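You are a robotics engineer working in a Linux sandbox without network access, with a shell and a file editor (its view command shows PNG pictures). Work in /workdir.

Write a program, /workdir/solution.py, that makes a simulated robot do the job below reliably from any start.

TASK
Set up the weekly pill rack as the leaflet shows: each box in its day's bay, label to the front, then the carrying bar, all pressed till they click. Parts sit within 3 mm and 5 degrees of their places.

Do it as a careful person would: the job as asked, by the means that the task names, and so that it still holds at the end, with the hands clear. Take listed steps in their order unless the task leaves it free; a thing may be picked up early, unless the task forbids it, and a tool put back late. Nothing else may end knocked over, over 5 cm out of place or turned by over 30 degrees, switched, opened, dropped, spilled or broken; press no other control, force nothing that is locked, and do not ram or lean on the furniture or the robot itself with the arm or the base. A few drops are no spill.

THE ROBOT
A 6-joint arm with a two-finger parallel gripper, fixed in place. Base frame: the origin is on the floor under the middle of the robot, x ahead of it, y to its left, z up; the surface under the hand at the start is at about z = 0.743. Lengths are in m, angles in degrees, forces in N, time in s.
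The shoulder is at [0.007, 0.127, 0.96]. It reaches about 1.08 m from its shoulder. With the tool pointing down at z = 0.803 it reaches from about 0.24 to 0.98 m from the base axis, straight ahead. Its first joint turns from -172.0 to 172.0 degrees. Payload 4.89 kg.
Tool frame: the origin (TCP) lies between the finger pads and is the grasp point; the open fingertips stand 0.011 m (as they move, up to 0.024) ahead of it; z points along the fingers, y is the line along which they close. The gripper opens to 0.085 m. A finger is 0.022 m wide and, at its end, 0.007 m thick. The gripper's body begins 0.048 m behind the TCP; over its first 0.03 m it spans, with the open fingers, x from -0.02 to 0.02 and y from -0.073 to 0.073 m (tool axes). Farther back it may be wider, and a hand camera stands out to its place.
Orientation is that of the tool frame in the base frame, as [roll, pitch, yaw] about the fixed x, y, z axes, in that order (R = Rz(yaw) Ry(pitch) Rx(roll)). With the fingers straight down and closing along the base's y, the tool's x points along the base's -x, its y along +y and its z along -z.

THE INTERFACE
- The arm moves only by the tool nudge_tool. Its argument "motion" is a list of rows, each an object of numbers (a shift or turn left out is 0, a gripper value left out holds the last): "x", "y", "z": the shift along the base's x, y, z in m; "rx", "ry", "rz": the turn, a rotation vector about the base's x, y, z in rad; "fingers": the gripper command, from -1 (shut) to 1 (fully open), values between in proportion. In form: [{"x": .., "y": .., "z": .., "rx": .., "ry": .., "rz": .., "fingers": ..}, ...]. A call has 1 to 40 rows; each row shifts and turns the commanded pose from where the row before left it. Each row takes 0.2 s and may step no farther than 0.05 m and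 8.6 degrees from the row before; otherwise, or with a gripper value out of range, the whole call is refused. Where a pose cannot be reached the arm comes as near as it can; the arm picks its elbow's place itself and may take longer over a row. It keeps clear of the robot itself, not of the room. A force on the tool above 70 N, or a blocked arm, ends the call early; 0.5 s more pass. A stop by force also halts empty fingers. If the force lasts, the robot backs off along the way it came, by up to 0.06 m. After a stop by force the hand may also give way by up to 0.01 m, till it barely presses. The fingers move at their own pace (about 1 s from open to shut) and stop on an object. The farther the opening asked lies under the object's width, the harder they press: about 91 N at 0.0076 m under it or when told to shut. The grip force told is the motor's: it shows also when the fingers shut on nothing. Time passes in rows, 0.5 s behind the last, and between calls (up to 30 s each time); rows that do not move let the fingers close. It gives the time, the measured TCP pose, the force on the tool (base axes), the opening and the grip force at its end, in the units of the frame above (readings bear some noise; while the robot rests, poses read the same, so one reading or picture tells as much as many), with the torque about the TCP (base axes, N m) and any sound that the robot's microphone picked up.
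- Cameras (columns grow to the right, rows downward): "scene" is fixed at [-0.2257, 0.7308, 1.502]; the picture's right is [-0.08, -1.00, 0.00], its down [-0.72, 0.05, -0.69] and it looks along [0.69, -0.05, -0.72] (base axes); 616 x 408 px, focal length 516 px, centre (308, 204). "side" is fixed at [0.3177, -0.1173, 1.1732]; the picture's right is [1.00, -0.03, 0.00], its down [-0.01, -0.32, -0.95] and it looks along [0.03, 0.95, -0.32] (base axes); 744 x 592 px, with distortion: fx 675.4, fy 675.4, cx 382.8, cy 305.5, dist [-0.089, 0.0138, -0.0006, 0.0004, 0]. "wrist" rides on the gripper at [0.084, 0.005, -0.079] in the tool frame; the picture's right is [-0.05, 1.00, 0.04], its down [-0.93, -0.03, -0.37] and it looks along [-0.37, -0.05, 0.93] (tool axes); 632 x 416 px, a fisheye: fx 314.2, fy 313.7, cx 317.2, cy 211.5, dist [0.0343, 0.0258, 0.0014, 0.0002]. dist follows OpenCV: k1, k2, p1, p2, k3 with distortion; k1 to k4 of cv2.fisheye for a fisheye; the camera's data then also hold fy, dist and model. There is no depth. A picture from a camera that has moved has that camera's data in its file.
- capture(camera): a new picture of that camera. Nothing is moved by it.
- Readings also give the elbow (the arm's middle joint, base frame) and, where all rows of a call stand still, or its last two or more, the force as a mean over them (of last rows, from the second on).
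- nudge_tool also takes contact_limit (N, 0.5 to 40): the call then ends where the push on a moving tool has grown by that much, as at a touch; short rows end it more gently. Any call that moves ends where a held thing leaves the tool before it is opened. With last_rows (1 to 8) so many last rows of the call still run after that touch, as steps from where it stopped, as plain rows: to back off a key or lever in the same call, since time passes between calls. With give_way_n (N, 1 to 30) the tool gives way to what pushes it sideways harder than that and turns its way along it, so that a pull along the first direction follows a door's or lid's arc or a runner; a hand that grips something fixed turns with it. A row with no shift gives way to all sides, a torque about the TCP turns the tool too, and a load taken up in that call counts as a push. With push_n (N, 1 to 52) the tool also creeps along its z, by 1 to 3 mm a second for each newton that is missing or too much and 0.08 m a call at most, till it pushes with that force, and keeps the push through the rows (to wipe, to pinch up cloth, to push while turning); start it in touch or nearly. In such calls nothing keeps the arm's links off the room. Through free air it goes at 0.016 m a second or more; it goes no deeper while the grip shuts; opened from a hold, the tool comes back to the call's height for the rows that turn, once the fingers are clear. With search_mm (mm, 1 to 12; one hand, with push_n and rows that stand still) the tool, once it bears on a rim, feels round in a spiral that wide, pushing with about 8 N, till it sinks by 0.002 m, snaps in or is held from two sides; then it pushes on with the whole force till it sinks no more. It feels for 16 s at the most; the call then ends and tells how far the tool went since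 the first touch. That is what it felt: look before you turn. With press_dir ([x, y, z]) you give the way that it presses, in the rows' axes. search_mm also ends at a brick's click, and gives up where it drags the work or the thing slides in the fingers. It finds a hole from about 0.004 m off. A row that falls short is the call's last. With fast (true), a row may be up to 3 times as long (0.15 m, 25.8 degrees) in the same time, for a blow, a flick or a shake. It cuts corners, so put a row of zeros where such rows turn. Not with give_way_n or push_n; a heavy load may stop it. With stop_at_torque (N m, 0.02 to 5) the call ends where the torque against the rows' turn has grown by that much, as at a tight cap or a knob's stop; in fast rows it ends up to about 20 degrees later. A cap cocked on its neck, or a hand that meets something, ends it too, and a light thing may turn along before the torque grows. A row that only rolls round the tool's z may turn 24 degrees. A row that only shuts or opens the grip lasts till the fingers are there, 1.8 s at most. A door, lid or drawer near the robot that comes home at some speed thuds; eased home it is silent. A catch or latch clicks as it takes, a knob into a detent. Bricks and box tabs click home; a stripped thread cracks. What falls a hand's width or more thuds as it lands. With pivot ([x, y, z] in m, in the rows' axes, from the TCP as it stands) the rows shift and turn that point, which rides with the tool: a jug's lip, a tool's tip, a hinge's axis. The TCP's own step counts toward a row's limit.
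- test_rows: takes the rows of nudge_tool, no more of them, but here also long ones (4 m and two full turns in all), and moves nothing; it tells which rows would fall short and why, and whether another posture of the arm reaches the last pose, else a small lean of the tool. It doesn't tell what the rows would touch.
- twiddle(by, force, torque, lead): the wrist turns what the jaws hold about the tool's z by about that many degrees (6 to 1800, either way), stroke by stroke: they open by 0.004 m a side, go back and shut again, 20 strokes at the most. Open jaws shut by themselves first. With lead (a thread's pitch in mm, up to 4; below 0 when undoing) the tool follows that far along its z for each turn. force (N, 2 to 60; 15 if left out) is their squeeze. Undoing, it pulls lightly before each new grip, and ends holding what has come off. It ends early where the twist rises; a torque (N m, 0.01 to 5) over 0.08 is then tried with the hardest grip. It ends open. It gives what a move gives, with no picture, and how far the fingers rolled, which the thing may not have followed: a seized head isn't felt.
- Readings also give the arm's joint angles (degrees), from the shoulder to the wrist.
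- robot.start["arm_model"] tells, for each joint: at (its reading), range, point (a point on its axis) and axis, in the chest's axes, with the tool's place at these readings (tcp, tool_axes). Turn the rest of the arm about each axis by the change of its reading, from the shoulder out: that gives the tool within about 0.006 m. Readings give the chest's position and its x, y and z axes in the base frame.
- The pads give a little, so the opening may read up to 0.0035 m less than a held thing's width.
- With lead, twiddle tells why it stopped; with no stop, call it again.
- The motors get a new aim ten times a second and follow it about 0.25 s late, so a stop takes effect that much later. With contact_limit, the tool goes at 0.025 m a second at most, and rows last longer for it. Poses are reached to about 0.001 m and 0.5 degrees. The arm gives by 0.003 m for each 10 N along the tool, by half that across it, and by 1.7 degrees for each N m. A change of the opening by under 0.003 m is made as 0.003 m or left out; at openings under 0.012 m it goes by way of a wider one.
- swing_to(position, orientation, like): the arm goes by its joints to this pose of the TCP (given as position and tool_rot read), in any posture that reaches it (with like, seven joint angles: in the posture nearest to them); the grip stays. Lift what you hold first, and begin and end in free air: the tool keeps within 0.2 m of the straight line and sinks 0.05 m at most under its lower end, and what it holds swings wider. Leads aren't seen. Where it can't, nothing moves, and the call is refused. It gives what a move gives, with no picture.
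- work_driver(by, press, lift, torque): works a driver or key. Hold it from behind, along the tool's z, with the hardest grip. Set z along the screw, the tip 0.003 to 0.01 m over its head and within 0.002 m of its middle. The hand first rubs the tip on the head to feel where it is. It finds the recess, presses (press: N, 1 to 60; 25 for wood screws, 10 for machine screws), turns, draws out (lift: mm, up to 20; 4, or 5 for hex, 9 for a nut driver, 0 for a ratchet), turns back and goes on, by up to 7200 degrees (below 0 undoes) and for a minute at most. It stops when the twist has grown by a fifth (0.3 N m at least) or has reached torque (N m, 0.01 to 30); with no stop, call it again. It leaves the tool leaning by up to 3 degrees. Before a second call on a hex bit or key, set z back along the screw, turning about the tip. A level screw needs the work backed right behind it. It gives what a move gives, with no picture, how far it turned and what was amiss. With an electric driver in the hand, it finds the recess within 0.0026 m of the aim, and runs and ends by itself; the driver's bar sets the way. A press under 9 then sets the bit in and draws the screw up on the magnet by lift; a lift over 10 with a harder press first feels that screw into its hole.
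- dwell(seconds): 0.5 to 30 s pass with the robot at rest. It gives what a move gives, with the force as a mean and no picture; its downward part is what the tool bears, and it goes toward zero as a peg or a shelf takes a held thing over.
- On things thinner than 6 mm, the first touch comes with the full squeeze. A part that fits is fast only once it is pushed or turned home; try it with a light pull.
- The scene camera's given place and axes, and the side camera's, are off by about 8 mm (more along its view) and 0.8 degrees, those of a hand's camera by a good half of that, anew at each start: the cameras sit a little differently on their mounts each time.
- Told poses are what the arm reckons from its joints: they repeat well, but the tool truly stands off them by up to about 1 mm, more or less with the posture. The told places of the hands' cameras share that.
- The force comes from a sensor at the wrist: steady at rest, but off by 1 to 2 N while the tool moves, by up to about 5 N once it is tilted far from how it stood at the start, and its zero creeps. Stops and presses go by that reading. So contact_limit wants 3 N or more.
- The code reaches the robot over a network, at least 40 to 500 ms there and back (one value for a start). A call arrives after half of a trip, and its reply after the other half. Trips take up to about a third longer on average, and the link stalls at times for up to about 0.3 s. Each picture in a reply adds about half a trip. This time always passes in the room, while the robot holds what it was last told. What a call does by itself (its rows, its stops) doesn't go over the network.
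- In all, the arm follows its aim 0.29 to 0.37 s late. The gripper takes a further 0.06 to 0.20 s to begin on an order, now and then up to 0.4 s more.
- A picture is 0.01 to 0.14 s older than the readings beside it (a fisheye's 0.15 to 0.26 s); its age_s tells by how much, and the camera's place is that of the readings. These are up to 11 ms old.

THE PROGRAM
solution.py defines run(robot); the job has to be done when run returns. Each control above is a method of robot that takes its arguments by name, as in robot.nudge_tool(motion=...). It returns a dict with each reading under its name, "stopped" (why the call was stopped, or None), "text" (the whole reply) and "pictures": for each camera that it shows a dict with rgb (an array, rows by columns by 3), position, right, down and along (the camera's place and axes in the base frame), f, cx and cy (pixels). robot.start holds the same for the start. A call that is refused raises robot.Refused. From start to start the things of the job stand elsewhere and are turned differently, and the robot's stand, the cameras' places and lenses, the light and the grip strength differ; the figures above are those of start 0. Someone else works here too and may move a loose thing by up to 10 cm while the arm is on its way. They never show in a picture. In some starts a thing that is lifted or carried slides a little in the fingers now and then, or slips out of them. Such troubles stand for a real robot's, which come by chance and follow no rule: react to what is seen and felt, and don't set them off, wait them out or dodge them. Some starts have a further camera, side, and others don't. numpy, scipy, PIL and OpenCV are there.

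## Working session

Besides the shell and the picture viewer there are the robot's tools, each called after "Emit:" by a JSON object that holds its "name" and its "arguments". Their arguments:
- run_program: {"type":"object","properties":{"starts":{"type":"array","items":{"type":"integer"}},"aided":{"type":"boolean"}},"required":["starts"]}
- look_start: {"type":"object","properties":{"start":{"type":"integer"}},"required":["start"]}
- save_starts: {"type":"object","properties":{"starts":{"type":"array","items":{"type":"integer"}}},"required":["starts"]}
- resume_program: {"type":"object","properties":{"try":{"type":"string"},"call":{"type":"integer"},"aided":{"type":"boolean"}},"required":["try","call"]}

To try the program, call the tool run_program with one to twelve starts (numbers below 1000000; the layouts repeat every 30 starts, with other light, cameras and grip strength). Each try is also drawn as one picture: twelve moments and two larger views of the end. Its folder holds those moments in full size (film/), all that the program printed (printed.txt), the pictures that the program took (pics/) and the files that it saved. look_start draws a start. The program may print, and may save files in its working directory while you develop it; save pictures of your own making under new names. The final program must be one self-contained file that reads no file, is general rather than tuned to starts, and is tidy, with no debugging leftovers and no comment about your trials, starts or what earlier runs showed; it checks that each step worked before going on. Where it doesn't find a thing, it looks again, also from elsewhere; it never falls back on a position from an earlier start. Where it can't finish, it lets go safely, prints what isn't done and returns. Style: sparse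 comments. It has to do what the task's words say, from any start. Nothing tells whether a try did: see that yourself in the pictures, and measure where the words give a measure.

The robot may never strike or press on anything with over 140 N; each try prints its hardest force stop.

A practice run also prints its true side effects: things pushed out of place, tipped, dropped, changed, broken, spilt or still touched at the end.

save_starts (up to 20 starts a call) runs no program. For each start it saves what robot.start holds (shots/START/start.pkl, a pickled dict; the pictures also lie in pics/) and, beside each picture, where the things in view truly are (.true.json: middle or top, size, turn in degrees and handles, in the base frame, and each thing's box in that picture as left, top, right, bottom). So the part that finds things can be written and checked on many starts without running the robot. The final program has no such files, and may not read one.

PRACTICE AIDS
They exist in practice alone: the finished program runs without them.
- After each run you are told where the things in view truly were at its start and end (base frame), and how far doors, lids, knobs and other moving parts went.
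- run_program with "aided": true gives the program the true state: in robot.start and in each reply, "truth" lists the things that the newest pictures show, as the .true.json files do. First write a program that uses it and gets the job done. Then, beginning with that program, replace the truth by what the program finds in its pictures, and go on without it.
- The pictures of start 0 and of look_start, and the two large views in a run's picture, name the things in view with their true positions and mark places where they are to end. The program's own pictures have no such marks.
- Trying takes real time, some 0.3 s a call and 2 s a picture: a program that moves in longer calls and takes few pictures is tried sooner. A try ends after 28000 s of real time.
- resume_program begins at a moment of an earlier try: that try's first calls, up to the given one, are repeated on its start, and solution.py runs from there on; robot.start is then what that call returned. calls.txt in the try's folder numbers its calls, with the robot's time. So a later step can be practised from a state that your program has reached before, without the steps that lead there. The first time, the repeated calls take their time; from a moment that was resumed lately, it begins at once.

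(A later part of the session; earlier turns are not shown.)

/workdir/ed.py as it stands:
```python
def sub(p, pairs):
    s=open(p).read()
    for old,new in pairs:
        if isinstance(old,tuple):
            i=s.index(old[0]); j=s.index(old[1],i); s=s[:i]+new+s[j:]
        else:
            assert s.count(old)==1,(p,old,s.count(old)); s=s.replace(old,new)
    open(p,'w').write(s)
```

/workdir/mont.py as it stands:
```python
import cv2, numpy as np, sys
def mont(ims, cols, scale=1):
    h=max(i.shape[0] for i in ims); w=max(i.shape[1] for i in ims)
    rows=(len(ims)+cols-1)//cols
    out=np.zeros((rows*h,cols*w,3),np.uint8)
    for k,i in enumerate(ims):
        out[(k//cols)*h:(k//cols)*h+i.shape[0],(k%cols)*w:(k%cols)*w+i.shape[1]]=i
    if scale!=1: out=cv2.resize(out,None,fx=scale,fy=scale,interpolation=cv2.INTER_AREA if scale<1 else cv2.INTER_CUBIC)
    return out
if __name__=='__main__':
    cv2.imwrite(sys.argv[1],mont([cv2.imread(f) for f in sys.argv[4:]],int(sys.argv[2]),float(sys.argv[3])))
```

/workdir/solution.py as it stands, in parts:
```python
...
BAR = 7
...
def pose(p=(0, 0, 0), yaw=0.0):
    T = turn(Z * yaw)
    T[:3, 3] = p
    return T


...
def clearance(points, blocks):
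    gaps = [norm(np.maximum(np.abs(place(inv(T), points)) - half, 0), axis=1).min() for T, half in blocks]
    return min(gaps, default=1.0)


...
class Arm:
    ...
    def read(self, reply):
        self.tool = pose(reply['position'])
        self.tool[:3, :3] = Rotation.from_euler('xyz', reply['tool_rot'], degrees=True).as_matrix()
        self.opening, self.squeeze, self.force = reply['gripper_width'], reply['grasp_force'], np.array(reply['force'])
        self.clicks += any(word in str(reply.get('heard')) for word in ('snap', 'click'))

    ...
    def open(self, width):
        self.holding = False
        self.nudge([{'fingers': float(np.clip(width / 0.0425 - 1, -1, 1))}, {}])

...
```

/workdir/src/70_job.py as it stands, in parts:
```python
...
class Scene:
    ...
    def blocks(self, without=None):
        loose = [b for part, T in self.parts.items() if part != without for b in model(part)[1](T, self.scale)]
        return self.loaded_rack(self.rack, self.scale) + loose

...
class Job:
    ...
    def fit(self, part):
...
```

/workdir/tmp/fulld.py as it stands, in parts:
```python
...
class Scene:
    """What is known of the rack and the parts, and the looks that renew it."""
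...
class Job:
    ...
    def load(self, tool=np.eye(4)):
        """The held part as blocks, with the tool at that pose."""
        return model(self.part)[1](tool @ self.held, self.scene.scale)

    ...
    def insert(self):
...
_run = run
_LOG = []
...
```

```bash
cd /workdir && cat src/70_job.py
```

```text
# ---------------------------------------------------------------- keeping track of the things

class Scene:
    """What is known of the rack and the parts, and the looks that renew it."""

    def __init__(self, arm):
        self.arm = arm
        self.rack, self.scale = None, 1.0
        self.strip, self.portrait = [], None
        self.hues = HUES.copy()
        self.parts = {}
        self.seated = set()

    @property
    def ahead(self):
        return bearing(self.rack[:3, 1])

    @property
    def level(self):
        return self.rack[2, 3]

    def seat(self, part):
        return self.rack @ pose(self.scale * (SHOULDER * Z if part == BAR else (part - 3) * PITCH * X + (FLOOR + BOX[2]) * Z))

    def in_seat(self, part, T):
        d = gap(self.seat(part), T @ pose(yaw=np.pi * (part == BAR and T[:3, 0] @ self.rack[:3, 0] < 0)))
        return norm(d[:2]) < 3 * MM and abs(d[2]) < 4 * MM and norm(d[3:]) < 5 * DEG

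    def loaded_rack(self, T, scale):
        return rack_blocks(T, scale) + [b for part in self.seated for b in model(part)[1](T @ inv(self.rack) @ self.seat(part), scale)]

    def blocks(self, without=None):
        loose = [b for part, T in self.parts.items() if part != without for b in model(part)[1](T, self.scale)]
        return self.loaded_rack(self.rack, self.scale) + loose

    def mask(self, view, part, breadth=1.0, depth=1.0):
        cast = wrap(self.hues[part] - HUES[part]) / 3
        return colour_mask(view, self.hues[part] - cast, breadth * HUE_WIDTHS[part] + abs(cast), depth * SATURATIONS[part])

    def find_rack(self):
        arm = self.arm
        for direction in (None, 0, 30, 60, 90, 60, 30, 0, -30, -60, -90):
            if direction is None:
                T = rack_in([View(picture) for picture in arm.robot.start['pictures'].values()])
            else:
                view = arm.look_at(place(pose(yaw=direction * DEG), [0.7, 0, TABLE_Z]), direction * DEG, 0.47)
                T = rack_in([view, View(arm.robot.capture(camera='scene')['pictures']['scene'])])
            if T is not None:
                T = rack_in([arm.look_at(np.r_[T[:2, 3], TABLE_Z], bearing(T[:3, 3]), 0.42)])
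            if T is not None and self.measure_rack(T):
                return
            arm.rise(TABLE_Z + 0.33)
        raise Setback('the rack is nowhere to be seen')

    def measure_rack(self, T):
        """Views the rack from all sides, for its pose and size and the camera's true mount."""
        views, seen = [], []
        for x, heading, distance, lean in ((0, 90, .26, 0), (0, 90, .2, 30), (-.03, 0, .2, 25), (0, 0, .2, -15),
                                           (0, 180, .2, -15), (.03, 180, .2, 25), (0, 90, .2, 0)):
            T = pose(T[:3, 3], bearing(T[:3, 0]))
            views.append(self.arm.look_at(place(T, [x, 0, RIM]), bearing(T[:3, 0]) + heading * DEG, distance, lean * DEG))
            fit = spot_rack(views[-1], T, leeway(20, 20, 0, 1.5))
            if not seen and fit.support < 0.6:
                return False
            seen.append(fit.pose)
            T = seen[0]
        fit, scale, mount = calibrate(views, seen)
        note('rack', fit.support, scale * 100, mount * 1000)
        if fit.support < 0.85:
            return False
        self.rack, self.scale, self.arm.mount, self.arm.area = fit.pose, scale, mount, fit.pose
        board = place(self.rack, grid(np.linspace(-0.1, 0.1, 40), [0.045, 0.055], [0]))
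        grey = np.median(views[0].sample(views[0].rgb, board), 0)
        self.arm.balance = grey.mean() / grey
        self.portrait = top_picture(views[-1], self.rack @ pose(RIM * Z), 0.16, 0.056)
        self.strip = [lettering(views[-1], self.rack @ pose(scale * np.array([(day - 3) * PITCH, -0.0408, FLOOR])), scale, 17, 8)
                      for day in range(7)]
        return True

    def fit_rack(self, view, T, load, span):
        """Fit of the rack near T, also tried up to span (mm) along it; load is what the hand holds."""
        blocks = [(view.tool @ B, half) for B, half in load]
        edges, spread = rack_edges(self.seated), leeway(3, 0, 0, 1.5)
        fit = refine([view], edges, self.loaded_rack, T, self.scale, spread, blocks, (7, 4, 3, 2))
        shifted = [refine([view], edges, self.loaded_rack, fit.pose @ pose(x * MM * X), self.scale, spread, blocks, (4, 2))
                   for x in range(-span, span + 1, 3) if fit.support < 0.87]
        return max([fit, *shifted], key=lambda other: other.support + 0.05 * (other is fit))

    def view_rack(self, T, load, heading):
        for _ in range(2):
            view = self.arm.look_at(place(T, RIM * Z), bearing(T[:3, 1]) + heading, 0.2)
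            fit = self.fit_rack(view, T, load, 111)
            if fit.support < 0.6 and not load:
                off_board = refine([view], rack_edges(self.seated), self.loaded_rack, T, self.scale, leeway(5, 8, 0, 2),
                                   reaches=(9, 7, 5, 3, 2))
                fit = off_board if off_board.support > 0.8 else fit
            note('  rack view', fit.support, fit.count, show(self.rack, fit.pose))
            if fit.support < 0.6 or norm(gap(T, fit.pose)[:3]) < 0.015:
                break
            T = fit.pose
        return view, fit

    def check_rack(self, load=(), heading=0.0):
        """Renews the rack's pose; if it has been moved, looks for it from higher up."""
        T = self.rack
        for spot in ([0, 0, 0], [0.1, -0.08, 0], [-0.1, 0.05, 0], None):
            view, fit = self.view_rack(T, load, heading)
            if fit.support > 0.6:
                self.rack = fit.pose
                if not load:
                    self.portrait = top_picture(view, self.rack @ pose(RIM * Z), 0.16, 0.056)
                return view
            if spot is not None:
                view = self.arm.look_at(place(self.rack, spot), self.ahead + heading, 0.42)
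                T = find_again(view, self.portrait, self.rack @ pose(RIM * Z), 0.32) @ pose(-RIM * Z)
        raise Setback('the rack is no longer to be seen')

    def day_scores(self, view, T):
        """How well a box's print matches each day on the strip, less a penalty for a wrong colour."""
        label = lettering(view, T @ pose(LABEL_MIDDLE * self.scale), 0.78 * self.scale, 14, 6)
        text = np.array([cv2.matchTemplate(day, label, cv2.TM_CCOEFF_NORMED).max() for day in self.strip])
        return text - np.clip(np.abs(wrap(hue(lid_colour(view, T, self.scale)) - HUES[:7])) - 12 * DEG, 0, 0.3)

    def sight(self, p, distance, radius):
        """Looks at a place and notes the upright boxes around it."""
        view = self.arm.look_at(p, self.ahead, distance)
        found = {}
        for fit in upright_boxes(view, pose([*p[:2], self.level]), radius, radius, self.scale, self.loaded_rack(self.rack, self.scale)):
            scores = self.day_scores(view, fit.pose)
            day = int(scores.argmax())
            note('  day', day, np.sort(scores)[::-1][:2], fit.support)
            if scores[day] > 0.4 and day not in self.seated and day not in found:
                found[day] = fit.pose
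                self.hues[day] = hue(lid_colour(view, fit.pose, self.scale))
        self.parts.update(found)
        return view, found

    def survey(self):
        for x in (-0.22, 0.22):
            self.sight(place(self.rack, [x, 0.04, 0.02]), 0.26, 0.2)
        with suppress(Setback):
            self.locate(BAR)

    def leads(self, part, view, p):
        """Poses in a view that have the part's colour and size, the likeliest first."""
        region = pose([*p[:2], self.level + 0.02])
        if part == BAR:
            return streaks(view, self.mask(view, part), region)
        others = [T[:2, 3] for other, T in {**self.parts, **{i: self.seat(i) for i in self.seated}}.items() if other != part]
        found = [(merit - 0.3 * any(norm(q[:2] - o) < 0.015 for o in others), q)
                 for merit, q in blobs(view, self.mask(view, part), region, 0.25)]
        return [pose(q) for merit, q in sorted(found, key=lambda pair: -pair[0]) if merit > 0.2 and self.arm.trespass(q) < 0.03]

    def examine(self, part, near):
        """Views a part from several sides, for its pose however it lies."""
        if part == BAR:
            across = bearing(near[:3, 1] * np.sign(near[:3, 1] @ self.rack[:3, 1]))
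            views = [self.arm.look_at(near[:3, 3], across, 0.22, lean * DEG) for lean in (0, 30)]
        else:
            views = [self.arm.look_at(near[:3, 3], self.ahead + a * DEG, 0.2, lean * DEG) for a, lean in ((-70, 20), (0, 15), (70, 20))]
        fits = []
        for breadth, depth in ((1, 1), (1.8, 0.85), (1.2, 0.4)):
            masks = [self.mask(v, part, breadth, depth) for v in views]
            fits.append((spot_bar if part == BAR else spot_box)(views, masks, near, self.scale, self.blocks(part)))
            if fits[-1].support > 0.8:
                break
        fit = max(fits, key=lambda fit: fit.support)
        if part != BAR:
            fit = labelled(views, fit, self.scale, self.blocks(part))
        note(' examined', fit.support, fit.count, place(inv(self.rack), fit.pose[:3, 3]) * 1000, fit.pose[2, :3])
        return views, fit

    def locate(self, part, thorough=True):
        """Finds the part anew, first where it last was, and returns the views that show it."""
        places = list(place(self.rack, np.r_[grid([0, -0.22, 0.22], [0.08], [0.02]), grid([0.3, 0, -0.3], [-0.1], [0.02]),
                                            grid([-0.38, 0, 0.38], [0.03], [0.02])]))
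        last = self.parts.pop(part, None)
        if last is not None:
            places.insert(0, np.r_[last[:2, 3], self.level + 0.02])
        for i, p in enumerate(places):
            close = i == 0 and last is not None and not thorough
            view, found = (self.arm.look_at(p, self.ahead, 0.26), {}) if part == BAR else self.sight(p, *((0.19, 0.1) if close else (0.26, 0.2)))
            if close and part in found:
                return [view]
            for near in ([found[part]] if part in found else self.leads(part, view, p)[:2]):
                views, fit = self.examine(part, near)
                if fit.support > 0.58 and clearance(fit.pose[None, :3, 3], self.blocks()) > 0:
                    self.parts[part] = fit.pose
                    return views
            if part in found:
                return [view]
        raise Setback('it is nowhere to be seen')


# ---------------------------------------------------------------- the job

class Job:
    def __init__(self, robot):
        self.arm = Arm(robot)
        self.scene = Scene(self.arm)
        self.part = self.held = None
        self.unladen = 0.0
        self.unsure = set()
        self.balked = []

    def spare_place(self, part):
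        scene = self.scene
        line = grid(np.linspace(-1, 1, 15) * (0.15 if part == BAR else 0.04), [-0.03, 0, 0.03, 0.06], [0.02])
        spots = [scene.rack @ pose([x, -0.2, 0]) for x in (0, 0.06, -0.06, 0.12, -0.12)]
        return max(spots, key=lambda T: min(clearance(place(T, line), scene.blocks(part)), 0.03))[:3, 3]

    def choose_grip(self, part, to_seat):
        """The easiest grip that has room, or None."""
        scene = self.scene
        T = scene.parts[part]
        floor = min(scene.level, foot(model(part)[1](T, scene.scale))[2])
        blocks = scene.blocks(part) + [block(pose(floor * Z), [-2, -2, -1], [2, 2, 0])]
        limit = self.arm.trespass(T[:3, 3] + 0.04 * scene.rack[:3, 1]) + 0.01
        best, least = None, np.inf
        for G, width, cost in sorted(pinches(part, T, scene.scale), key=lambda pinch: pinch[2]):
            held = inv(G) @ T
            direct = to_seat and T[2, 2] > np.cos(6 * DEG) and abs(held[1, 1]) > 0.99 and held[2, 2] < -np.cos(11 * DEG)
            alike = sum(norm(gap(G, F)[:3]) < 0.02 and abs(G[:3, 1] @ F[:3, 1]) > 0.9 for F in self.balked)
            cost += 0.02 * abs(posture(G)[1]) + (not direct) + 0.8 * alike
            if cost > least or alike > 1 or not reachable(G) or not reachable(nudged(G, 0.07 * Z)):
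                continue
            aside, extra = (None, 0) if direct else min(restings(part, G, held, scene.rack), key=lambda r: r[1], default=(None, np.inf))
            for slack in (13 * MM, 7 * MM):
                hull = place(G, self.arm.hull(width, slack))
                room, beyond = clearance(hull, blocks), self.arm.trespass(hull)
                total = cost + extra + 30 * (13 * MM - slack) + 100 * max(4 * MM - room, 0) + 50 * beyond
                if total < least and room > MM and beyond < limit:
                    best, least = Grip(G, width, slack, aside), total
        note(' grip', least, *([] if best is None else [best.width * 1000, best.slack * 1000, best.tool[2, :3], best.aside is not None and best.aside[2, :3]]))
        return best

    def pick_up(self, part, grip, views):
        arm, scene = self.arm, self.scene
        edges, body = model(part)
        T = scene.parts[part]
        arm.open(grip.width + grip.slack)
        arm.move(nudged(grip.tool, 0.068 * way_up(grip.tool)))
        view = arm.look()
        tilt = 0 if np.abs(T[2, :3]).max() > np.cos(0.1 * DEG) else 2
        fit = refine(views + [view], edges, body, T, scene.scale, leeway(3, 3, tilt, 3), scene.blocks(part))
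        there = support([view], edges, fit.pose, scene.scale, scene.blocks(part) + body(fit.pose, scene.scale))
        note(' above', fit.support, there.support, there.count, show(T, fit.pose))
        if there.support < 0.5:
            raise Setback('it is no longer where it was seen')
        scene.parts[part] = fit.pose
        truth_note(self, part, fit.pose)
        G = fit.pose @ inv(T) @ grip.tool
        self.unsure.add(part)
        self.unladen = arm.force[2]
        self.balked.append(G)
        if arm.feel(G):
            raise Setback('the hand met something on its way down')
        arm.settle(G)
        arm.grasp(grip.width)
        self.balked.clear()
        self.part, self.held = part, inv(G) @ fit.pose
        self.held[[0, 2], 3] = (inv(arm.tool) @ fit.pose)[[0, 2], 3]
        note(' grasped', arm.opening / scene.scale * 1000, arm.squeeze, self.held[:3, 3] * 1000)

    def load(self, tool=np.eye(4)):
        """The held part as blocks, with the tool at that pose."""
        return model(self.part)[1](tool @ self.held, self.scene.scale)

    def proves_fast(self):
        """Pulls lightly at the held part; if the rack comes along, lets go of it."""
        arm, start = self.arm, self.arm.tool
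        arm.shift(0.005 * Z, 0.002)
        if self.unladen - arm.force[2] < 2.5:
            return False
        arm.shift(gap(arm.tool, start), 0.002)
        arm.open(arm.opening + 0.012)
        return True

    def hoist(self, extra=0.0):
        self.arm.rise(self.arm.tool[2, 3] + self.scene.level + CARRY + extra - foot(self.load(self.arm.tool))[2])

    def lift(self, doubt=0.0):
        """Lifts the held part clear of everything; doubt is how much lower than thought it may hang."""
        arm, scene = self.arm, self.scene
        T = arm.tool @ self.held
        if clearance(T[None, :3, 3], rack_blocks(scene.rack, scene.scale)) < 0.03 + doubt:
            off = T[:3, 3] - scene.seat(BAR)[:3, 3]
            if self.part == BAR and norm(off) < 0.008 and off[2] < 0 and abs(T[:3, 0] @ scene.rack[:3, 1]) > 3 * DEG:
                arm.shift(np.copysign(0.008, off @ T[:3, 0]) * T[:3, 0], 0.003)  # askew between the posts, it could catch
            if self.proves_fast():
                raise Setback('it is caught in the rack')
        self.hoist(doubt)

    def fit_held(self, view, shifts, freedom):
        """The best fit of the held part in the tool frame, tried from each of these shifts."""
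        scale = self.scene.scale * (1.0 if self.part == BAR else 0.985)  # seen aslant, round edges make a box look smaller
        spread = np.array([freedom * MM, 0.5 * MM, 4 * MM, 0.3 * DEG, freedom * DEG, 0.3 * DEG])
        fits = [refine([view.within(view.tool)], *model(self.part), T, scale, spread, reaches=(5, 3, 2, 2))
                for T in nudged(self.held, shifts)]
        fit = max(fits, key=lambda fit: fit.support - min(15 * norm(gap(self.held, fit.pose)[:3]), 0.1))
        note(' in hand', fit.support, fit.count, gap(self.held, fit.pose)[:3] / MM, gap(self.held, fit.pose)[3:] / DEG)
        return fit

    def follow_slide(self, view):
        """Takes account of any sliding in the fingers: downward, unless the picture says otherwise."""
        fit = self.fit_held(view, np.outer(np.arange(0, SLIDE, 2 * MM), -view.tool[2, :3]), 0.01)
        slid = fit.pose[2, 3] > self.held[2, 3] + 2 * MM
        if fit.support < 0.6:
            fit = self.fit_held(view, grid([0, -4 * MM, 4 * MM], [0], [0, 3 * MM, 6 * MM], [0], [0, -10 * DEG, 10 * DEG], [0]), 3)
            slid = True
        if fit.support < 0.55:
            raise Setback('it does not sit in the fingers as it should')
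        if slid:
            note(' SLID')
            self.held = nudged(self.held, gap(self.held, fit.pose) * [1, 0, 1, 0, 1, 0])
        truth_note(self, self.part, view.tool @ self.held)
        return view.tool @ fit.pose

    def check_held(self):
        """Makes sure that the right part is in the fingers, and the right way round."""
        view = self.arm.look()
        T = self.follow_slide(view)
        if self.part != BAR:
            scores = self.scene.day_scores(view, T)
            note('  held day', scores)
            if scores.argmax() != self.part or scores.max() < 0.4:
                raise Setback('its label does not read right')

    def set_aside(self, turned, doubt=0.0):
        """Sets the held part down on a free place in front of the rack."""
        arm, scene = self.arm, self.scene
        self.lift(doubt)
        T = nudged(turned, self.spare_place(self.part) - (turned @ self.held)[:3, 3] * [1, 1, 0])
        T[2, 3] += scene.level - foot(self.load(T))[2]
        over = nudged(arm.tool, gap(arm.tool, T)[:3] * [1, 1, 0])
        if arm.feel(over, 0.01):
            arm.rise(over[2, 3] + SLIDE)
            arm.move(nudged(over, SLIDE * Z), 0.02)
        arm.move(nudged(T, CARRY * Z), 0.02)
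        arm.feel(nudged(T, -0.02 * Z))
        note(' set aside', (arm.tool[2, 3] - T[2, 3]) * 1000)
        self.release()

    def release(self):
        """Lets go of the part; if it stood on an edge, the fingers follow it upright before they leave."""
        arm = self.arm
        T = self.scene.parts[self.part] = arm.tool @ self.held
        lever = place(arm.tool, fingertip(arm.opening) * Z) - foot(self.load(arm.tool))
        arm.open(arm.opening + 0.021)
        arm.shift(rotate(levelled(T) @ inv(T), lever) - lever, 0.005)
        arm.move(nudged(arm.tool, 0.035 * way_up(arm.tool)), 0.01)
        self.stand_clear()

    def stand_clear(self):
        self.arm.unload()
        self.arm.rise(self.scene.level + 0.13)
        self.arm.open(0.085)

    def tool_at_seat(self, lift):
        seat = self.scene.seat(self.part)
        if self.part == BAR and seat[:3, 0] @ (self.arm.tool @ self.held)[:3, 0] < 0:
            seat = seat @ pose(yaw=np.pi)
        return nudged(seat @ inv(self.held), lift * Z)

    def carry(self):
        """Brings the held part over its seat and makes sure that the rack is still there."""
        arm, scene, expected = self.arm, self.scene, self.scene.rack
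        height = CARRY - (SHOULDER if self.part == BAR else FLOOR)
        self.lift()
        self.follow_slide(arm.look())
        self.hoist()
        start, free = arm.tool, arm.force
        arm.move(self.tool_at_seat(height), 0.02)
        note('  carried', arm.force - free)
        if norm(arm.force - free) > 3.5:
            arm.shift(0.02 * unit(gap(arm.tool, start)[:3] + 0.01 * Z), 0.005)
            raise Setback('it met something on its way')
        self.unladen = arm.force[2]
        view = arm.look()
        self.follow_slide(view)
        self.hoist()
        rack = scene.fit_rack(view, expected, self.load(), 12)
        note('  rack fit', rack.support, rack.count, show(expected, rack.pose))
        if rack.support < 0.6 or norm(gap(expected, rack.pose) * [1, 1, 0, 0, 0, 0.1]) > 2.5 * MM:
            scene.check_rack(self.load(), bearing(-arm.tool[:3, 0]) - scene.ahead)
            if norm(gap(expected, scene.rack)[:3]) > 0.01:
                raise Setback('the rack has been moved')
            arm.move(self.tool_at_seat(height), 0.02)

    def insert(self):
        arm = self.arm
        if self.part != BAR:
            if arm.feel(self.tool_at_seat(0.017)):
                raise Setback('something is in the way of the bay')
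            self.follow_slide(arm.look())
        arm.settle(self.tool_at_seat(0.017))
        for feel_round in (False, False, False, True):
            if feel_round:
                arm.nudge([{}] * 6, push_n=12, search_mm=4)
                arm.unload()
            else:
                arm.feel(self.tool_at_seat(-0.005), 0.002)
            note(' SEARCHED' if feel_round else ' lowered', show(self.tool_at_seat(0), arm.tool), arm.force)
            if arm.tool[2, 3] < self.tool_at_seat(0.006)[2, 3]:
                self.scene.parts[self.part] = arm.tool @ self.held
                return arm.open(arm.opening + 0.012)
        raise Setback('it did not go into its place')

    def press(self, part, clicks):
        """Presses on the part with shut fingers, harder and harder till it clicks."""
        arm, scene = self.arm, self.scene
        top = place(scene.seat(part), scene.scale * (BAR_TOP if part == BAR else BOX[2]) * Z)
        home = hand(top + fingertip(0) * Z, scene.ahead)
        arm.rise(home[2, 3] + (0.012 if part == BAR else 0.025))
        arm.open(0.004)
        arm.move(hand(np.r_[top[:2], arm.tool[2, 3]], scene.ahead))
        if not arm.feel(nudged(home, -0.005 * Z)) or arm.tool[2, 3] > home[2, 3] + 0.0055:
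            raise Setback('it does not lie in its place')
        note(' touch', (arm.tool[2, 3] - home[2, 3]) * 1000)
        for force in (15, 25, 35, 45, 52, 58):
            arm.push(force)
            note(' press', force, arm.force, (arm.tool[2, 3] - home[2, 3]) * 1000, arm.clicks - clicks)
            if arm.clicks > clicks:
                break
        self.stand_clear()
        if arm.clicks == clicks:
            raise Setback('it did not click')

    def confirm(self, part):
        scene = self.scene
        others = scene.blocks(part)
        scene.seated.add(part)
        try:
            fit = refine([scene.check_rack()], *model(part), scene.seat(part), scene.scale, leeway(2, 1, 0.5, 2), others, (3, 2, 2))
            note(' seated', fit.support, fit.count, show(scene.seat(part), fit.pose))
            if fit.support < 0.55 or not scene.in_seat(part, fit.pose):
                raise Setback('it is not seen in its place')
        except Setback:
            scene.seated.remove(part)
            raise
        del scene.parts[part]
        self.unsure.discard(part)

    def drag(self, part):
        """Draws a part that cannot be gripped into the open, with shut fingers on top of it."""
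        arm, scene = self.arm, self.scene
        edges, body = model(part)
        T, others, behind = scene.parts[part], scene.blocks(part), scene.rack[:3, 1]
        outline, hull = place(T, edges.points * scene.scale), arm.hull(0.004, 0)

        def room(points, enough):
            return min(clearance(points, others), enough) - arm.trespass(points + 0.02 * behind)

        way = max((0.035 * pose(yaw=a * DEG)[:3, 0] for a in range(0, 360, 15)),
                  key=lambda d: sum(room(outline + s * d, 0.04) + 0.1 * room(T[None, :3, 3] + s * d, 0.1) for s in (0.3, 0.6, 1)))
        tops = [np.r_[B[:2, 3], 2 * B[2, 3] - foot([(B, half)])[2]] for B, half in body(T, scene.scale)[:2]]
        hands = [tipped(hand(top, scene.ahead + a * DEG), lean * DEG, behind) @ pose(-fingertip(0) * Z)
                 for top, a, lean in product(tops, (0, 90, -90), (0, 20, 35))]
        G = max(hands, key=lambda G: reachable(nudged(G, 0.06 * Z)) + room(place(G, hull), 0.01) - 0.01 * G[2, 2])
        note(' DRAG', rotate(inv(scene.rack), way) * 1000, G[2, :3], room(place(G, hull), 0.01) * 1000)
        arm.open(0.004)
        arm.move(nudged(G, 0.06 * Z))
        if arm.feel(nudged(G, -0.02 * Z)):
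            arm.shift(way, 0.004, push_n=5, press_dir=[0, 0, -1])
            scene.parts[part] = nudged(T, way)
        self.balked.clear()
        self.unsure.add(part)
        self.stand_clear()

    def advance(self, part):
        """Takes the part to its seat, or else a step that makes this possible."""
        arm, scene = self.arm, self.scene
        views = scene.locate(part, part == BAR or part in self.unsure)
        grip = self.choose_grip(part, True)
        if grip is None:
            return self.drag(part)
        self.pick_up(part, grip, views)
        if grip.aside is not None:
            return self.set_aside(grip.aside)
        self.check_held()
        clicks = arm.clicks
        if scene.in_seat(part, scene.parts[part]) and self.proves_fast():
            self.stand_clear()
        else:
            self.carry()
            self.insert()
            self.press(part, clicks)
        self.confirm(part)

    def recover(self):
        """Frees the hand after a setback and makes sure of the rack again."""
        arm, scene = self.arm, self.scene
        arm.unload()
        if arm.holding:
            self.set_aside(min(restings(self.part, arm.tool, self.held, scene.rack), key=lambda r: r[1])[0], SLIDE)
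        elif self.part in scene.parts:
            scene.parts[self.part] = arm.tool @ self.held
        self.stand_clear()
        scene.check_rack()

    def fit(self, part):
        trouble = None
        for _ in range(ATTEMPTS):
            try:
                if trouble:
                    self.recover()
                trouble = self.part = None
                self.advance(part)
            except (Setback, self.arm.robot.Refused) as setback:
                trouble = setback
                self.unsure.add(part)
                print(f'{NAMES[part]}: {setback}')
                note('SETBACK', setback)
            if part in self.scene.seated:
                return
        self.recover()
        raise Setback(f'{NAMES[part]} could not be fitted')

    def withdraw(self):
        """Leaves the hand empty and clear, whatever went before."""
        arm = self.arm
        with suppress(Setback, arm.robot.Refused):
            if arm.holding:
                arm.feel(nudged(arm.tool, (self.scene.level - 0.02 - foot(self.load(arm.tool))[2]) * Z))
                self.release()
        arm.rise(TABLE_Z + 0.22)


def run(robot):
    job = Job(robot)
    try:
        job.scene.find_rack()
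        job.scene.survey()
        for part in range(len(NAMES)):
            note(NAMES[part])
            job.fit(part)
    except Exception as trouble:
        print(f'Stopped: {trouble}')
    job.withdraw()
    left = [name for part, name in enumerate(NAMES) if part not in job.scene.seated]
    print('Not done: ' + ', '.join(left) if left else 'All seven boxes and the carrying bar have clicked home.')
```

```bash
cd /workdir && python - <<'E'
from ed import sub
sub('src/70_job.py',[("if fit.support > 0.58 and clearance(fit.pose[None, :3, 3], self.blocks()) > 0:","if fit.support > 0.58 and (part == BAR or clearance(fit.pose[None, :3, 3], self.blocks(part)) > 0):")])
E
cat src/*.py rec.py drop.py > solution.py && python -c "import ast;ast.parse(open('solution.py').read())" && echo ok
```

```text
ok
```

Emit:
{"name": "run_program", "arguments": {"starts": [15,4,9,21], "aided": true}}

```text
start 15: the program ran to its end; ended at 1635 s after 701 calls; force stops 0; side effects: none; picture: runs/024_start15/film.png
truly, at the start (base frame, m): monday pill box middle [0.263, 0.885, 0.76], turned -81.0 degrees; tuesday pill box middle [0.231, 0.72, 0.76], turned 9.0 degrees; wednesday pill box middle [0.62, 0.584, 0.76], turned -143.0 degrees; thursday pill box middle [0.229, 0.787, 0.76], turned -31.0 degrees; friday pill box middle [0.311, 0.821, 0.76], turned -99.0 degrees; saturday pill box middle [0.562, 0.442, 0.76], turned 84.0 degrees; sunday pill box middle [0.676, 0.54, 0.76], turned -120.0 degrees; carrying bar middle [0.471, 0.705, 0.766], turned 142.0 degrees; weighted week rack middle [0.393, 0.621, 0.77], turned -40.0 degrees; grey project board middle [0.426, 0.661, 0.74], turned -40.0 degrees
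truly, at the end (base frame, m): monday pill box middle [0.321, 0.695, 0.767], turned -40.0 degrees; tuesday pill box middle [0.347, 0.673, 0.767], turned -40.0 degrees; wednesday pill box middle [0.374, 0.651, 0.767], turned -40.0 degrees; thursday pill box middle [0.4, 0.629, 0.767], turned -40.0 degrees; friday pill box middle [0.426, 0.607, 0.767], turned -40.0 degrees; saturday pill box middle [0.453, 0.585, 0.767], turned -40.0 degrees; sunday pill box middle [0.479, 0.562, 0.767], turned -40.0 degrees; carrying bar middle [0.4, 0.629, 0.807], turned 140.0 degrees; weighted week rack middle [0.394, 0.622, 0.77], turned -40.0 degrees; grey project board middle [0.427, 0.661, 0.74], turned -40.0 degrees; pill rack leaflet middle [0.613, 0.902, 0.869], turned -41.0 degrees
Tuesday box: it slipped out of the fingers
Tuesday box: it is no longer where it was seen
Tuesday box: it is no longer where it was seen
Wednesday box: it slipped out of the fingers
Thursday box: it slipped out of the fingers
Thursday box: it slipped out of the fingers
Friday box: it slipped out of the fingers
Friday box: it is no longer where it was seen
Saturday box: it slipped out of the fingers
Sunday box: it slipped out of the fingers
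Sunday box: it is no longer where it was seen
Sunday box: it is no longer where it was seen
carrying bar: it slipped out of the fingers
All seven boxes and the carrying bar have clicked home.

start 4: the program ran to its end; ended at 2227 s after 1018 calls; force stops 0; side effects: none; picture: runs/024_start4/film.png
truly, at the start (base frame, m): monday pill box middle [0.678, 0.392, 0.756], turned 59.0 degrees; tuesday pill box middle [0.32, 0.764, 0.756], turned -151.0 degrees; wednesday pill box middle [0.413, 0.85, 0.756], turned -40.0 degrees; thursday pill box middle [0.805, 0.456, 0.756], turned 141.0 degrees; friday pill box middle [0.461, 0.785, 0.756], turned 111.0 degrees; saturday pill box middle [0.727, 0.524, 0.756], turned -79.0 degrees; sunday pill box middle [0.361, 0.72, 0.756], turned 142.0 degrees; carrying bar middle [0.638, 0.674, 0.763], turned -13.0 degrees; weighted week rack middle [0.517, 0.585, 0.767], turned -45.0 degrees; grey project board middle [0.555, 0.622, 0.736], turned -45.0 degrees
truly, at the end (base frame, m): monday pill box middle [0.449, 0.668, 0.764], turned -44.0 degrees; tuesday pill box middle [0.475, 0.642, 0.764], turned -45.0 degrees; wednesday pill box middle [0.501, 0.616, 0.764], turned -45.0 degrees; thursday pill box middle [0.526, 0.591, 0.764], turned -45.0 degrees; friday pill box middle [0.552, 0.565, 0.764], turned -44.0 degrees; saturday pill box middle [0.578, 0.539, 0.764], turned -44.0 degrees; sunday pill box middle [0.604, 0.513, 0.764], turned -45.0 degrees; carrying bar middle [0.526, 0.591, 0.806], turned -45.0 degrees; weighted week rack middle [0.52, 0.584, 0.767], turned -45.0 degrees; grey project board middle [0.556, 0.621, 0.736], turned -45.0 degrees; pill rack leaflet middle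 [0.69, 0.931, 0.864], turned -35.0 degrees
Monday box: it slipped out of the fingers
Monday box: it slipped out of the fingers
Monday box: the fingers did not get hold of it
Tuesday box: it slipped out of the fingers
Wednesday box: it slipped out of the fingers
Thursday box: it slipped out of the fingers
Friday box: it slipped out of the fingers
Saturday box: it slipped out of the fingers
Sunday box: it slipped out of the fingers
Sunday box: it is nowhere to be seen
Sunday box: it is nowhere to be seen
Sunday box: it is nowhere to be seen
Sunday box: it is nowhere to be seen
Sunday box: it is nowhere to be seen
Sunday box: it is nowhere to be seen
Sunday box: it is nowhere to be seen
Sunday box: it is nowhere to be seen
Sunday box: it is nowhere to be seen
Sunday box: it is nowhere to be seen
carrying bar: it slipped out of the fingers
All seven boxes and the carrying bar have clicked home.

start 9: the program ran to its end; ended at 1417 s after 647 calls; force stops 0; side effects: none; picture: runs/024_start9/film.png
truly, at the start (base frame, m): monday pill box middle [0.382, 0.723, 0.769], turned -57.0 degrees; tuesday pill box middle [0.519, 0.764, 0.769], turned -105.0 degrees; wednesday pill box middle [0.763, 0.459, 0.769], turned 118.0 degrees; thursday pill box middle [0.832, 0.443, 0.769], turned -152.0 degrees; friday pill box middle [0.729, 0.335, 0.769], turned -113.0 degrees; saturday pill box middle [0.479, 0.824, 0.769], turned -19.0 degrees; sunday pill box middle [0.426, 0.666, 0.769], turned -129.0 degrees; carrying bar middle [0.672, 0.612, 0.775], turned 128.0 degrees
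truly, at the end (base frame, m): monday pill box middle [0.504, 0.618, 0.777], turned -49.0 degrees; tuesday pill box middle [0.527, 0.591, 0.777], turned -49.0 degrees; wednesday pill box middle [0.55, 0.564, 0.777], turned -49.0 degrees; thursday pill box middle [0.573, 0.538, 0.777], turned -49.0 degrees; friday pill box middle [0.596, 0.511, 0.777], turned -49.0 degrees; saturday pill box middle [0.619, 0.484, 0.777], turned -50.0 degrees; sunday pill box middle [0.642, 0.458, 0.777], turned -49.0 degrees; carrying bar middle [0.573, 0.538, 0.817], turned 131.0 degrees; weighted week rack middle [0.566, 0.532, 0.78], turned -49.0 degrees; grey project board middle [0.61, 0.57, 0.749], turned -49.0 degrees; pill rack leaflet middle [0.792, 0.793, 0.878], turned -56.0 degrees
Tuesday box: it slipped out of the fingers
Wednesday box: it slipped out of the fingers
Thursday box: it slipped out of the fingers
Friday box: it slipped out of the fingers
Saturday box: it slipped out of the fingers
Sunday box: it slipped out of the fingers
carrying bar: it slipped out of the fingers
All seven boxes and the carrying bar have clicked home.

start 21: the program ran to its end; ended at 1678 s after 715 calls; force stops 0; side effects: none; picture: runs/024_start21/film.png
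truly, at the start (base frame, m): monday pill box middle [0.392, 0.851, 0.757], turned -121.0 degrees; tuesday pill box middle [0.656, 0.463, 0.757], turned 132.0 degrees; wednesday pill box middle [0.3, 0.772, 0.757], turned -84.0 degrees; thursday pill box middle [0.716, 0.548, 0.757], turned 67.0 degrees; friday pill box middle [0.351, 0.92, 0.757], turned -159.0 degrees; saturday pill box middle [0.281, 0.836, 0.757], turned 73.0 degrees; sunday pill box middle [0.662, 0.569, 0.757], turned -34.0 degrees; carrying bar middle [0.555, 0.725, 0.763], turned 135.0 degrees; weighted week rack middle [0.46, 0.648, 0.768], turned -44.0 degrees; grey project board middle [0.497, 0.686, 0.738], turned -44.0 degrees
truly, at the end (base frame, m): monday pill box middle [0.393, 0.727, 0.765], turned -44.0 degrees; tuesday pill box middle [0.417, 0.703, 0.765], turned -44.0 degrees; wednesday pill box middle [0.442, 0.679, 0.765], turned -44.0 degrees; thursday pill box middle [0.466, 0.655, 0.765], turned -44.0 degrees; friday pill box middle [0.491, 0.631, 0.765], turned -44.0 degrees; saturday pill box middle [0.516, 0.607, 0.765], turned -44.0 degrees; sunday pill box middle [0.54, 0.583, 0.765], turned -44.0 degrees; carrying bar middle [0.467, 0.655, 0.804], turned -44.0 degrees; weighted week rack middle [0.46, 0.649, 0.768], turned -44.0 degrees; grey project board middle [0.498, 0.686, 0.738], turned -44.0 degrees; pill rack leaflet middle [0.688, 0.892, 0.867], turned -40.0 degrees
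Monday box: it slipped out of the fingers
Monday box: it is no longer where it was seen
Monday box: the hand met something on its way down
Tuesday box: it slipped out of the fingers
Tuesday box: it slipped out of the fingers
Wednesday box: it slipped out of the fingers
Thursday box: it slipped out of the fingers
Thursday box: it slipped out of the fingers
Friday box: it slipped out of the fingers
Saturday box: it slipped out of the fingers
Sunday box: it slipped out of the fingers
carrying bar: it slipped out of the fingers
carrying bar: it slipped out of the fingers
All seven boxes and the carrying bar have clicked home.
```

```bash
cd /workdir && cat rec.py && ls runs/024_start4 && cat pic.py && grep -n "" runs/024_start4/log.txt 2>/dev/null | sed -n '/Sunday box/,$p' | head -90
```

```text
import pickle as _pk
_run = run
_LOG = []
np.set_printoptions(suppress=True, linewidth=200, precision=2)


def note(*a):
    print(f'[{len(_LOG) - 1}]', *[round(float(x), 2) if isinstance(x, (float, np.floating)) else x for x in a], file=open('notes.txt', 'a'))


def show(A, B):
    d = gap(np.eye(4), inv(A) @ B)
    return np.r_[d[:3] / MM, d[3:] / DEG]


def truth_note(job, part, T):
    key = 'car' if part == BAR else DAYS[part][:3].lower()
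    for t in _LOG[-1][2].get('truth') or []:
        if t['name'][:3] == key:
            c = place(T, Z * 0.0219 * job.scene.scale) if part == BAR else T[:3, 3]
            note('   truth-est (tool axes)', (np.array(t['centre']) - c) @ job.arm.tool[:3, :3] * 1000, t['tilt'])


class _Rec:
    def __init__(self, robot):
        self._r = robot; self.start = robot.start; self.Refused = robot.Refused
        _LOG.append(('start', {}, robot.start))

    def __getattr__(self, name):
        def f(**kw):
            r = getattr(self._r, name)(**kw)
            _LOG.append((name, kw, r))
            if r.get('heard'): note('   heard', r['heard'])
            if 'stopped' in r and r['stopped'] and 'as much as was asked' not in r['stopped']: note('   STOPPED', r['stopped'])
            return r
        return f


def run(robot):
    try:
        _run(_Rec(robot))
    finally:
        _pk.dump(_LOG, open('log.pkl', 'wb'))
calls.txt
film
film.png
log.pkl
notes.txt
pics
printed.txt
solution.py
import pickle,sys,cv2
from mont import mont
L=pickle.load(open('runs/'+sys.argv[1]+'/log.pkl','rb'))
ims=[]
for i in map(int,sys.argv[4:]):
    while L[i][0]!='capture': i+=1
    im=list(L[i][2]['pictures'].values())[0]['rgb'][:,:,::-1].copy(); cv2.putText(im,str(i),(5,25),0,.8,(0,255,255),2); ims.append(im)
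cv2.imwrite('tmp/a.png',mont(ims,int(sys.argv[2]),float(sys.argv[3])))
```

```bash
cd /workdir && sed -n '/Sunday box/,$p' runs/024_start4/notes.txt | grep -v '  day ' | head -70 | cut -c1-170
```

```text
[654] Sunday box
[656]  grip 0.03 51.65 13.0 [ 0. -0. -1.] False
[659]  above 0.86 0.92 94 [ 0.07  0.53  1.17 -0.    0.   -0.  ]
[659]    truth-est (tool axes) [0.21 0.27 1.86] 0
[662]  grasped 48.87 17.9 [ 0.22  0.   20.54]
[663]  in hand 0.82 61 [ 0.    0.09 -0.13] [-0.31  0.   -0.16]
[663]    truth-est (tool axes) [0.2  0.06 1.86] 0
[663]   held day [ 0.45  0.04 -0.13 -0.07 -0.13 -0.08  0.75]
[665] DROP
[666] SETBACK it slipped out of the fingers
[670]   rack view 0.88 164 [ 0.15 -0.31 -0.   -0.   -0.    0.01]
[678]  examined 0.81 222 [24.32 -4.58 55.27] [ 1. -0.  0.]
[678]  grip 1.41 51.65 13.0 [-0.64 -0.   -0.77] [ 0.77 -0.   -0.64]
[681]  above 0.82 0.82 84 [-0.07 -0.    0.02  0.07 -0.    0.  ]
[681]    truth-est (tool axes) [-0.06  0.4   0.7 ] 90
[687]  grasped 48.87 18.0 [-0.06  0.   20.98]
[691]  set aside -7.73
[716] SETBACK it is nowhere to be seen
[719]   rack view 0.95 177 [-0.04  0.29 -0.   -0.   -0.   -0.01]
[737] SETBACK it is nowhere to be seen
[740]   rack view 0.95 176 [ 0.22  0.05  0.    0.   -0.    0.04]
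[758] SETBACK it is nowhere to be seen
[761]   rack view 0.95 176 [-0.4  -0.19 -0.   -0.   -0.   -0.02]
[779] SETBACK it is nowhere to be seen
[782]   rack view 0.96 178 [ 0.15  0.16 -0.   -0.   -0.   -0.01]
[800] SETBACK it is nowhere to be seen
[803]   rack view 0.94 175 [ 0.09 -0.17 -0.    0.   -0.    0.01]
[821] SETBACK it is nowhere to be seen
[824]   rack view 0.95 177 [-0.15  0.06  0.   -0.   -0.    0.01]
[842] SETBACK it is nowhere to be seen
[845]   rack view 0.95 176 [-0.26  0.03  0.   -0.    0.    0.01]
[863] SETBACK it is nowhere to be seen
[866]   rack view 0.95 177 [ 0.21 -0.02 -0.    0.   -0.   -0.01]
[884] SETBACK it is nowhere to be seen
[887]   rack view 0.96 178 [ 0.08 -0.02 -0.    0.    0.   -0.  ]
[905] SETBACK it is nowhere to be seen
[908]   rack view 0.94 175 [-0.28  0.04 -0.    0.   -0.    0.  ]
[924]  examined 0.87 267 [   1.1  -199.52    7.64] [ 0. -0.  1.]
[924]  grip 0.0 51.65 13.0 [ 0. -0. -1.] False
[927]  above 0.81 0.59 60 [ 0.11  0.03  0.07 -0.    0.    0.15]
[927]    truth-est (tool axes) [ 0.8   0.37 -0.  ] 0
[932]  grasped 48.87 17.9 [-0.1  0.  21.4]
[933]  in hand 0.92 67 [-0.   -0.19 -1.35] [-0.02  0.   -0.  ]
[933]    truth-est (tool axes) [ 0.8   0.33 -0.  ] 0
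[933]   held day [ 0.36  0.01 -0.12 -0.12 -0.12 -0.01  0.78]
[935]  in hand 0.78 57 [ 0.    0.07 -2.03] [-0.32  0.   -0.05]
[935]    truth-est (tool axes) [0.66 0.33 0.2 ] 0
[936]   carried [-0.5  0.   0.5]
[937]  in hand 0.84 61 [ 0.    0.1  -1.23] [-0.31  0.    0.16]
[937]    truth-est (tool axes) [ 0.52 -0.22 -0.4 ] 0
[937]   rack fit 0.83 55 [-0.01 -0.36 -0.    0.   -0.   -0.1 ]
[939]  in hand 0.78 57 [-0.    0.24 -1.73] [-0.64  0.    0.41]
[939]    truth-est (tool axes) [ 0.95 -0.25 -0.01] 0
[943]  lowered [ 0.07  0.06 -8.11 -0.1  -0.2   0.15] [-0.1  0.5  0.2]
[944]  lowered [-0.   -0.01 -7.71 -0.1  -0.2   0.15] [0.1 0.9 0.2]
[945]  lowered [-0.07  0.06 -7.61  0.   -0.1   0.05] [-0.2  0.6  0.5]
[947]  SEARCHED [-0.84 -2.28 -0.71 -0.6   0.3   0.15] [3.8 4.  3.2]
[952]  touch 1.62
[953]    heard snap
[953]  press 15 [-2.9 -1.  15. ] -0.08 1
[955]    STOPPED stopped in row 3: the held thing left the tool; the commanded pose is now the measured one
[959]   rack view 0.93 154 [ 0.93 -0.42 -0.   -0.   -0.    0.09]
[959]  seated 0.88 64 [ 0.87  0.46 -0.98  0.72  0.37  0.47]
[959] carrying bar
[965]  examined 0.96 590 [ 22.4  138.14   0.21] [-0. -0.  1.]
[965]  grip 0.02 13.41 13.0 [ 0.  0. -1.] False
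[968]  above 0.92 0.76 138 [ 0.   -0.06 -0.09  0.    0.   -0.02]
[968]    truth-est (tool axes) [ 0.78 -0.49  0.36] 0
[971]  grasped 12.98 23.9 [-0.16  0.   43.68]
[972]  in hand 0.89 76 [ 0.03 -0.17 -1.03] [0.27 0.   0.02]
```

```bash
cd /workdir && python pic.py 024_start4 2 0.9 697 706 910 920 && sed -n '/^\[691\]/,/^\[719\]/p' runs/024_start4/notes.txt | cut -c1-150 | head -30
```

```text
[691]  set aside -7.73
[716] SETBACK it is nowhere to be seen
[719]   rack view 0.95 177 [-0.04  0.29 -0.   -0.   -0.   -0.01]
```

View /workdir/tmp/a.png

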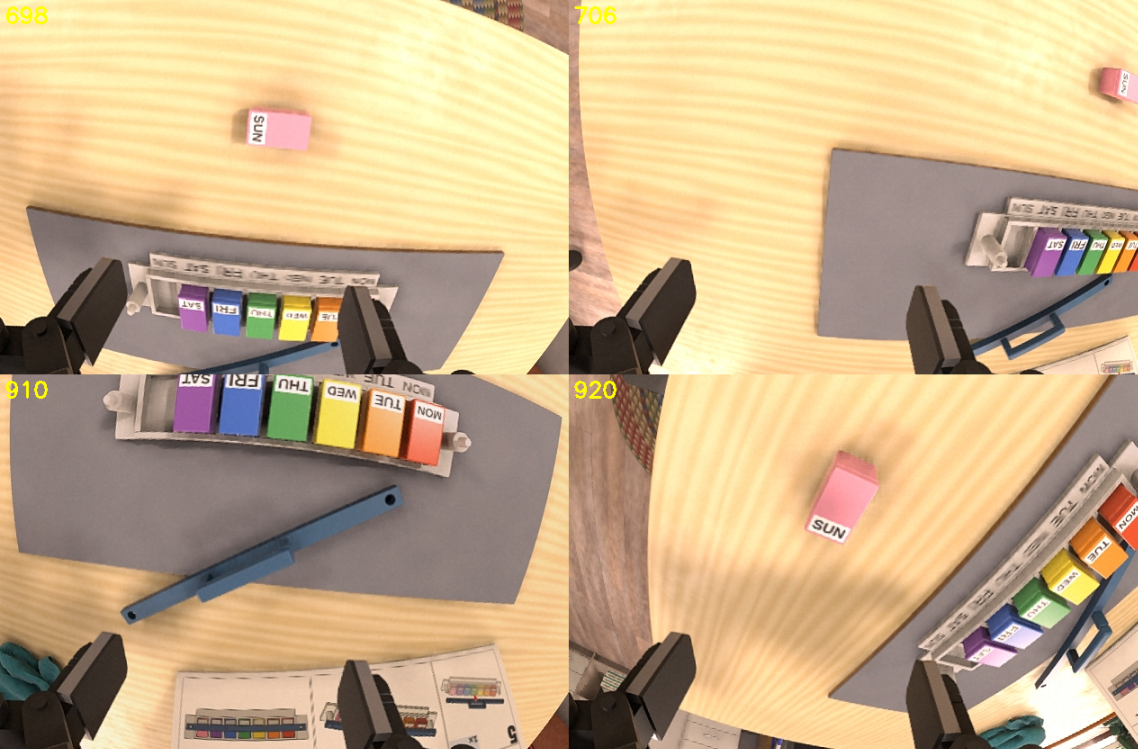

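```bash
cd /workdir && cat replay2.py | head -60; cat t_eps.py | head -50
```

```text
# replays logs and stores every examine() episode
import sys,pickle,io,contextlib,os
sys.path.insert(0,'tmp')
import importlib
full=importlib.import_module(os.environ.get('MOD','fulld'))
from copy import copy
import numpy as np
full.note=full.truth_note=lambda *a:None
class Fake:
    Refused=RuntimeError
    def __init__(s,L): s.L=L; s.i=0; s.start=L[0][2]; full._LOG[:]=L[:1]
    def __getattr__(s,n):
        def f(**k):
            s.i+=1
            if s.i>=len(s.L) or s.L[s.i][0]!=n: raise KeyboardInterrupt
            full._LOG.append(s.L[s.i]); return s.L[s.i][2]
        return f
ex=full.Scene.examine
def hook(self,part,near):
    r=self.arm.robot; i0=r.i
    views,fit=ex(self,part,near)
    caps=[x[2] for x in r.L[i0+1:r.i+1] if x[0]=='capture']
    key='car' if part==7 else full.DAYS[part][:3].lower()
    tr=[t for c in caps for t in c.get('truth') or [] if t['name'][:3]==key]
    OUT.append(dict(run=d,i=r.i,part=part,near=near,pics=[c['pictures']['wrist'] for c in caps],tools=[v.tool for v in views],opening=self.arm.opening,mount=self.arm.mount,balance=self.arm.balance,hues=self.hues.copy(),scale=self.scale,blocks=self.blocks(part),fit=tuple(fit),truth=tr[0] if tr else None))
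    return views,fit
full.Scene.examine=hook
for d in sys.argv[1:]:
    OUT=[]; getattr(full,'_count',{}).clear()
    r=Fake(pickle.load(open(d+'/log.pkl','rb')))
    try:
        with contextlib.redirect_stdout(io.StringIO()): full._run(r)
    except KeyboardInterrupt: pass
    print(d,r.i,len(r.L),len(OUT),flush=True); pickle.dump(OUT,open(d+'/eps.pkl','wb'))
import sys,pickle,glob,time
from multiprocessing import Pool
sys.path.insert(0,'tmp')
import full
from full import *
full.note=lambda *a:None
EP=[e for f in sorted(glob.glob('runs/*/eps.pkl')) for e in pickle.load(open(f,'rb'))]
def views(e): return [View(p,e['mount'],t,e['opening'],e['balance']) for p,t in zip(e['pics'],e['tools'])]
class A:
    def __init__(s,v): s.v=list(v)
    def look_at(s,*a): return s.v.pop(0)
def scene(e):
    s=Scene(A(views(e))); s.rack=np.eye(4); s.scale=e['scale']; s.hues=e['hues']; s.blocks=lambda p:e['blocks']; return s
def judge(e,fit):
    t=e['truth']; T=fit[0]
    if t is None: return 999,999
    c=place(T,Z*.0219*e['scale']) if e['part']==7 else T[:3,3]
    return round(norm(c-t['centre'])*1000),round(abs(np.degrees(np.arccos(np.clip(T[2,2],-1,1)))-t['tilt']))
def one(k):
    e=EP[k]; return tuple(scene(e).examine(e['part'],e['near'])[1])
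if __name__=='__main__':
    ks=[k for k,e in enumerate(EP) if e['part']<7]
    fits=[EP[k]['fit'] for k in ks] if sys.argv[1]=='old' else Pool(2).map(one,ks)
    good=[]
    for k,f in zip(ks,fits):
        e=EP[k]; j=judge(e,f); there=e['truth'] is not None and norm(e['near'][:2,3]-e['truth']['centre'][:2])<.04
        if there and j[0]<4 and j[1]<8 and f[1]>.7: good.append(f[1])
        else: print(f"{k}:{e['run'][14:]}/{e['i']} p{e['part']} {'' if there else 'ABSENT '}{f[1]:.2f} {j}",end='; ')
    print('\ngood',len(good),'of',len(ks),np.mean(good))
```

```bash
cd /workdir && cp runs/024_start4/solution.py tmp/fulld.py && cat > t_sight.py <<'E'
# replays a log up to a call and stores the scene
import sys,pickle,io,contextlib,os
sys.path.insert(0,'tmp')
import fulld as full
import numpy as np
full.note=full.truth_note=lambda *a:None
class Fake:
    Refused=RuntimeError
    def __init__(s,L): s.L=L; s.i=0; s.start=L[0][2]; full._LOG[:]=L[:1]
    def __getattr__(s,n):
        def f(**k):
            s.i+=1
            if s.i>=len(s.L) or s.L[s.i][0]!=n: raise KeyboardInterrupt
            full._LOG.append(s.L[s.i]); return s.L[s.i][2]
        return f
si=full.Scene.sight
def hook(self,p,distance,radius):
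    r=self.arm.robot
    st=dict(hues=self.hues.copy(),parts=dict(self.parts),seated=set(self.seated),rack=self.rack,scale=self.scale,strip=self.strip)
    view,found=si(self,p,distance,radius)
    c=r.L[r.i][2]
    OUT.append(dict(run=d,i=r.i,p=p,distance=distance,radius=radius,pic=c['pictures']['wrist'],tool=view.tool,opening=self.arm.opening,mount=self.arm.mount,balance=self.arm.balance,found=found,truth=c.get('truth'),**st))
    return view,found
full.Scene.sight=hook
for d in sys.argv[1:]:
    OUT=[]; getattr(full,'_count',{}).clear()
    r=Fake(pickle.load(open(d+'/log.pkl','rb')))
    try:
        with contextlib.redirect_stdout(io.StringIO()): full._run(r)
    except KeyboardInterrupt: pass
    print(d,r.i,len(r.L),len(OUT),flush=True); pickle.dump(OUT,open(d+'/sights.pkl','wb'))
E
(python t_sight.py runs/024_start4 runs/024_start9 & python t_sight.py runs/024_start15 runs/024_start21; wait)
```

```text
runs/024_start15 701 702 28
runs/024_start4 1018 1019 128
runs/024_start9 647 648 22
runs/024_start21 715 716 25
```

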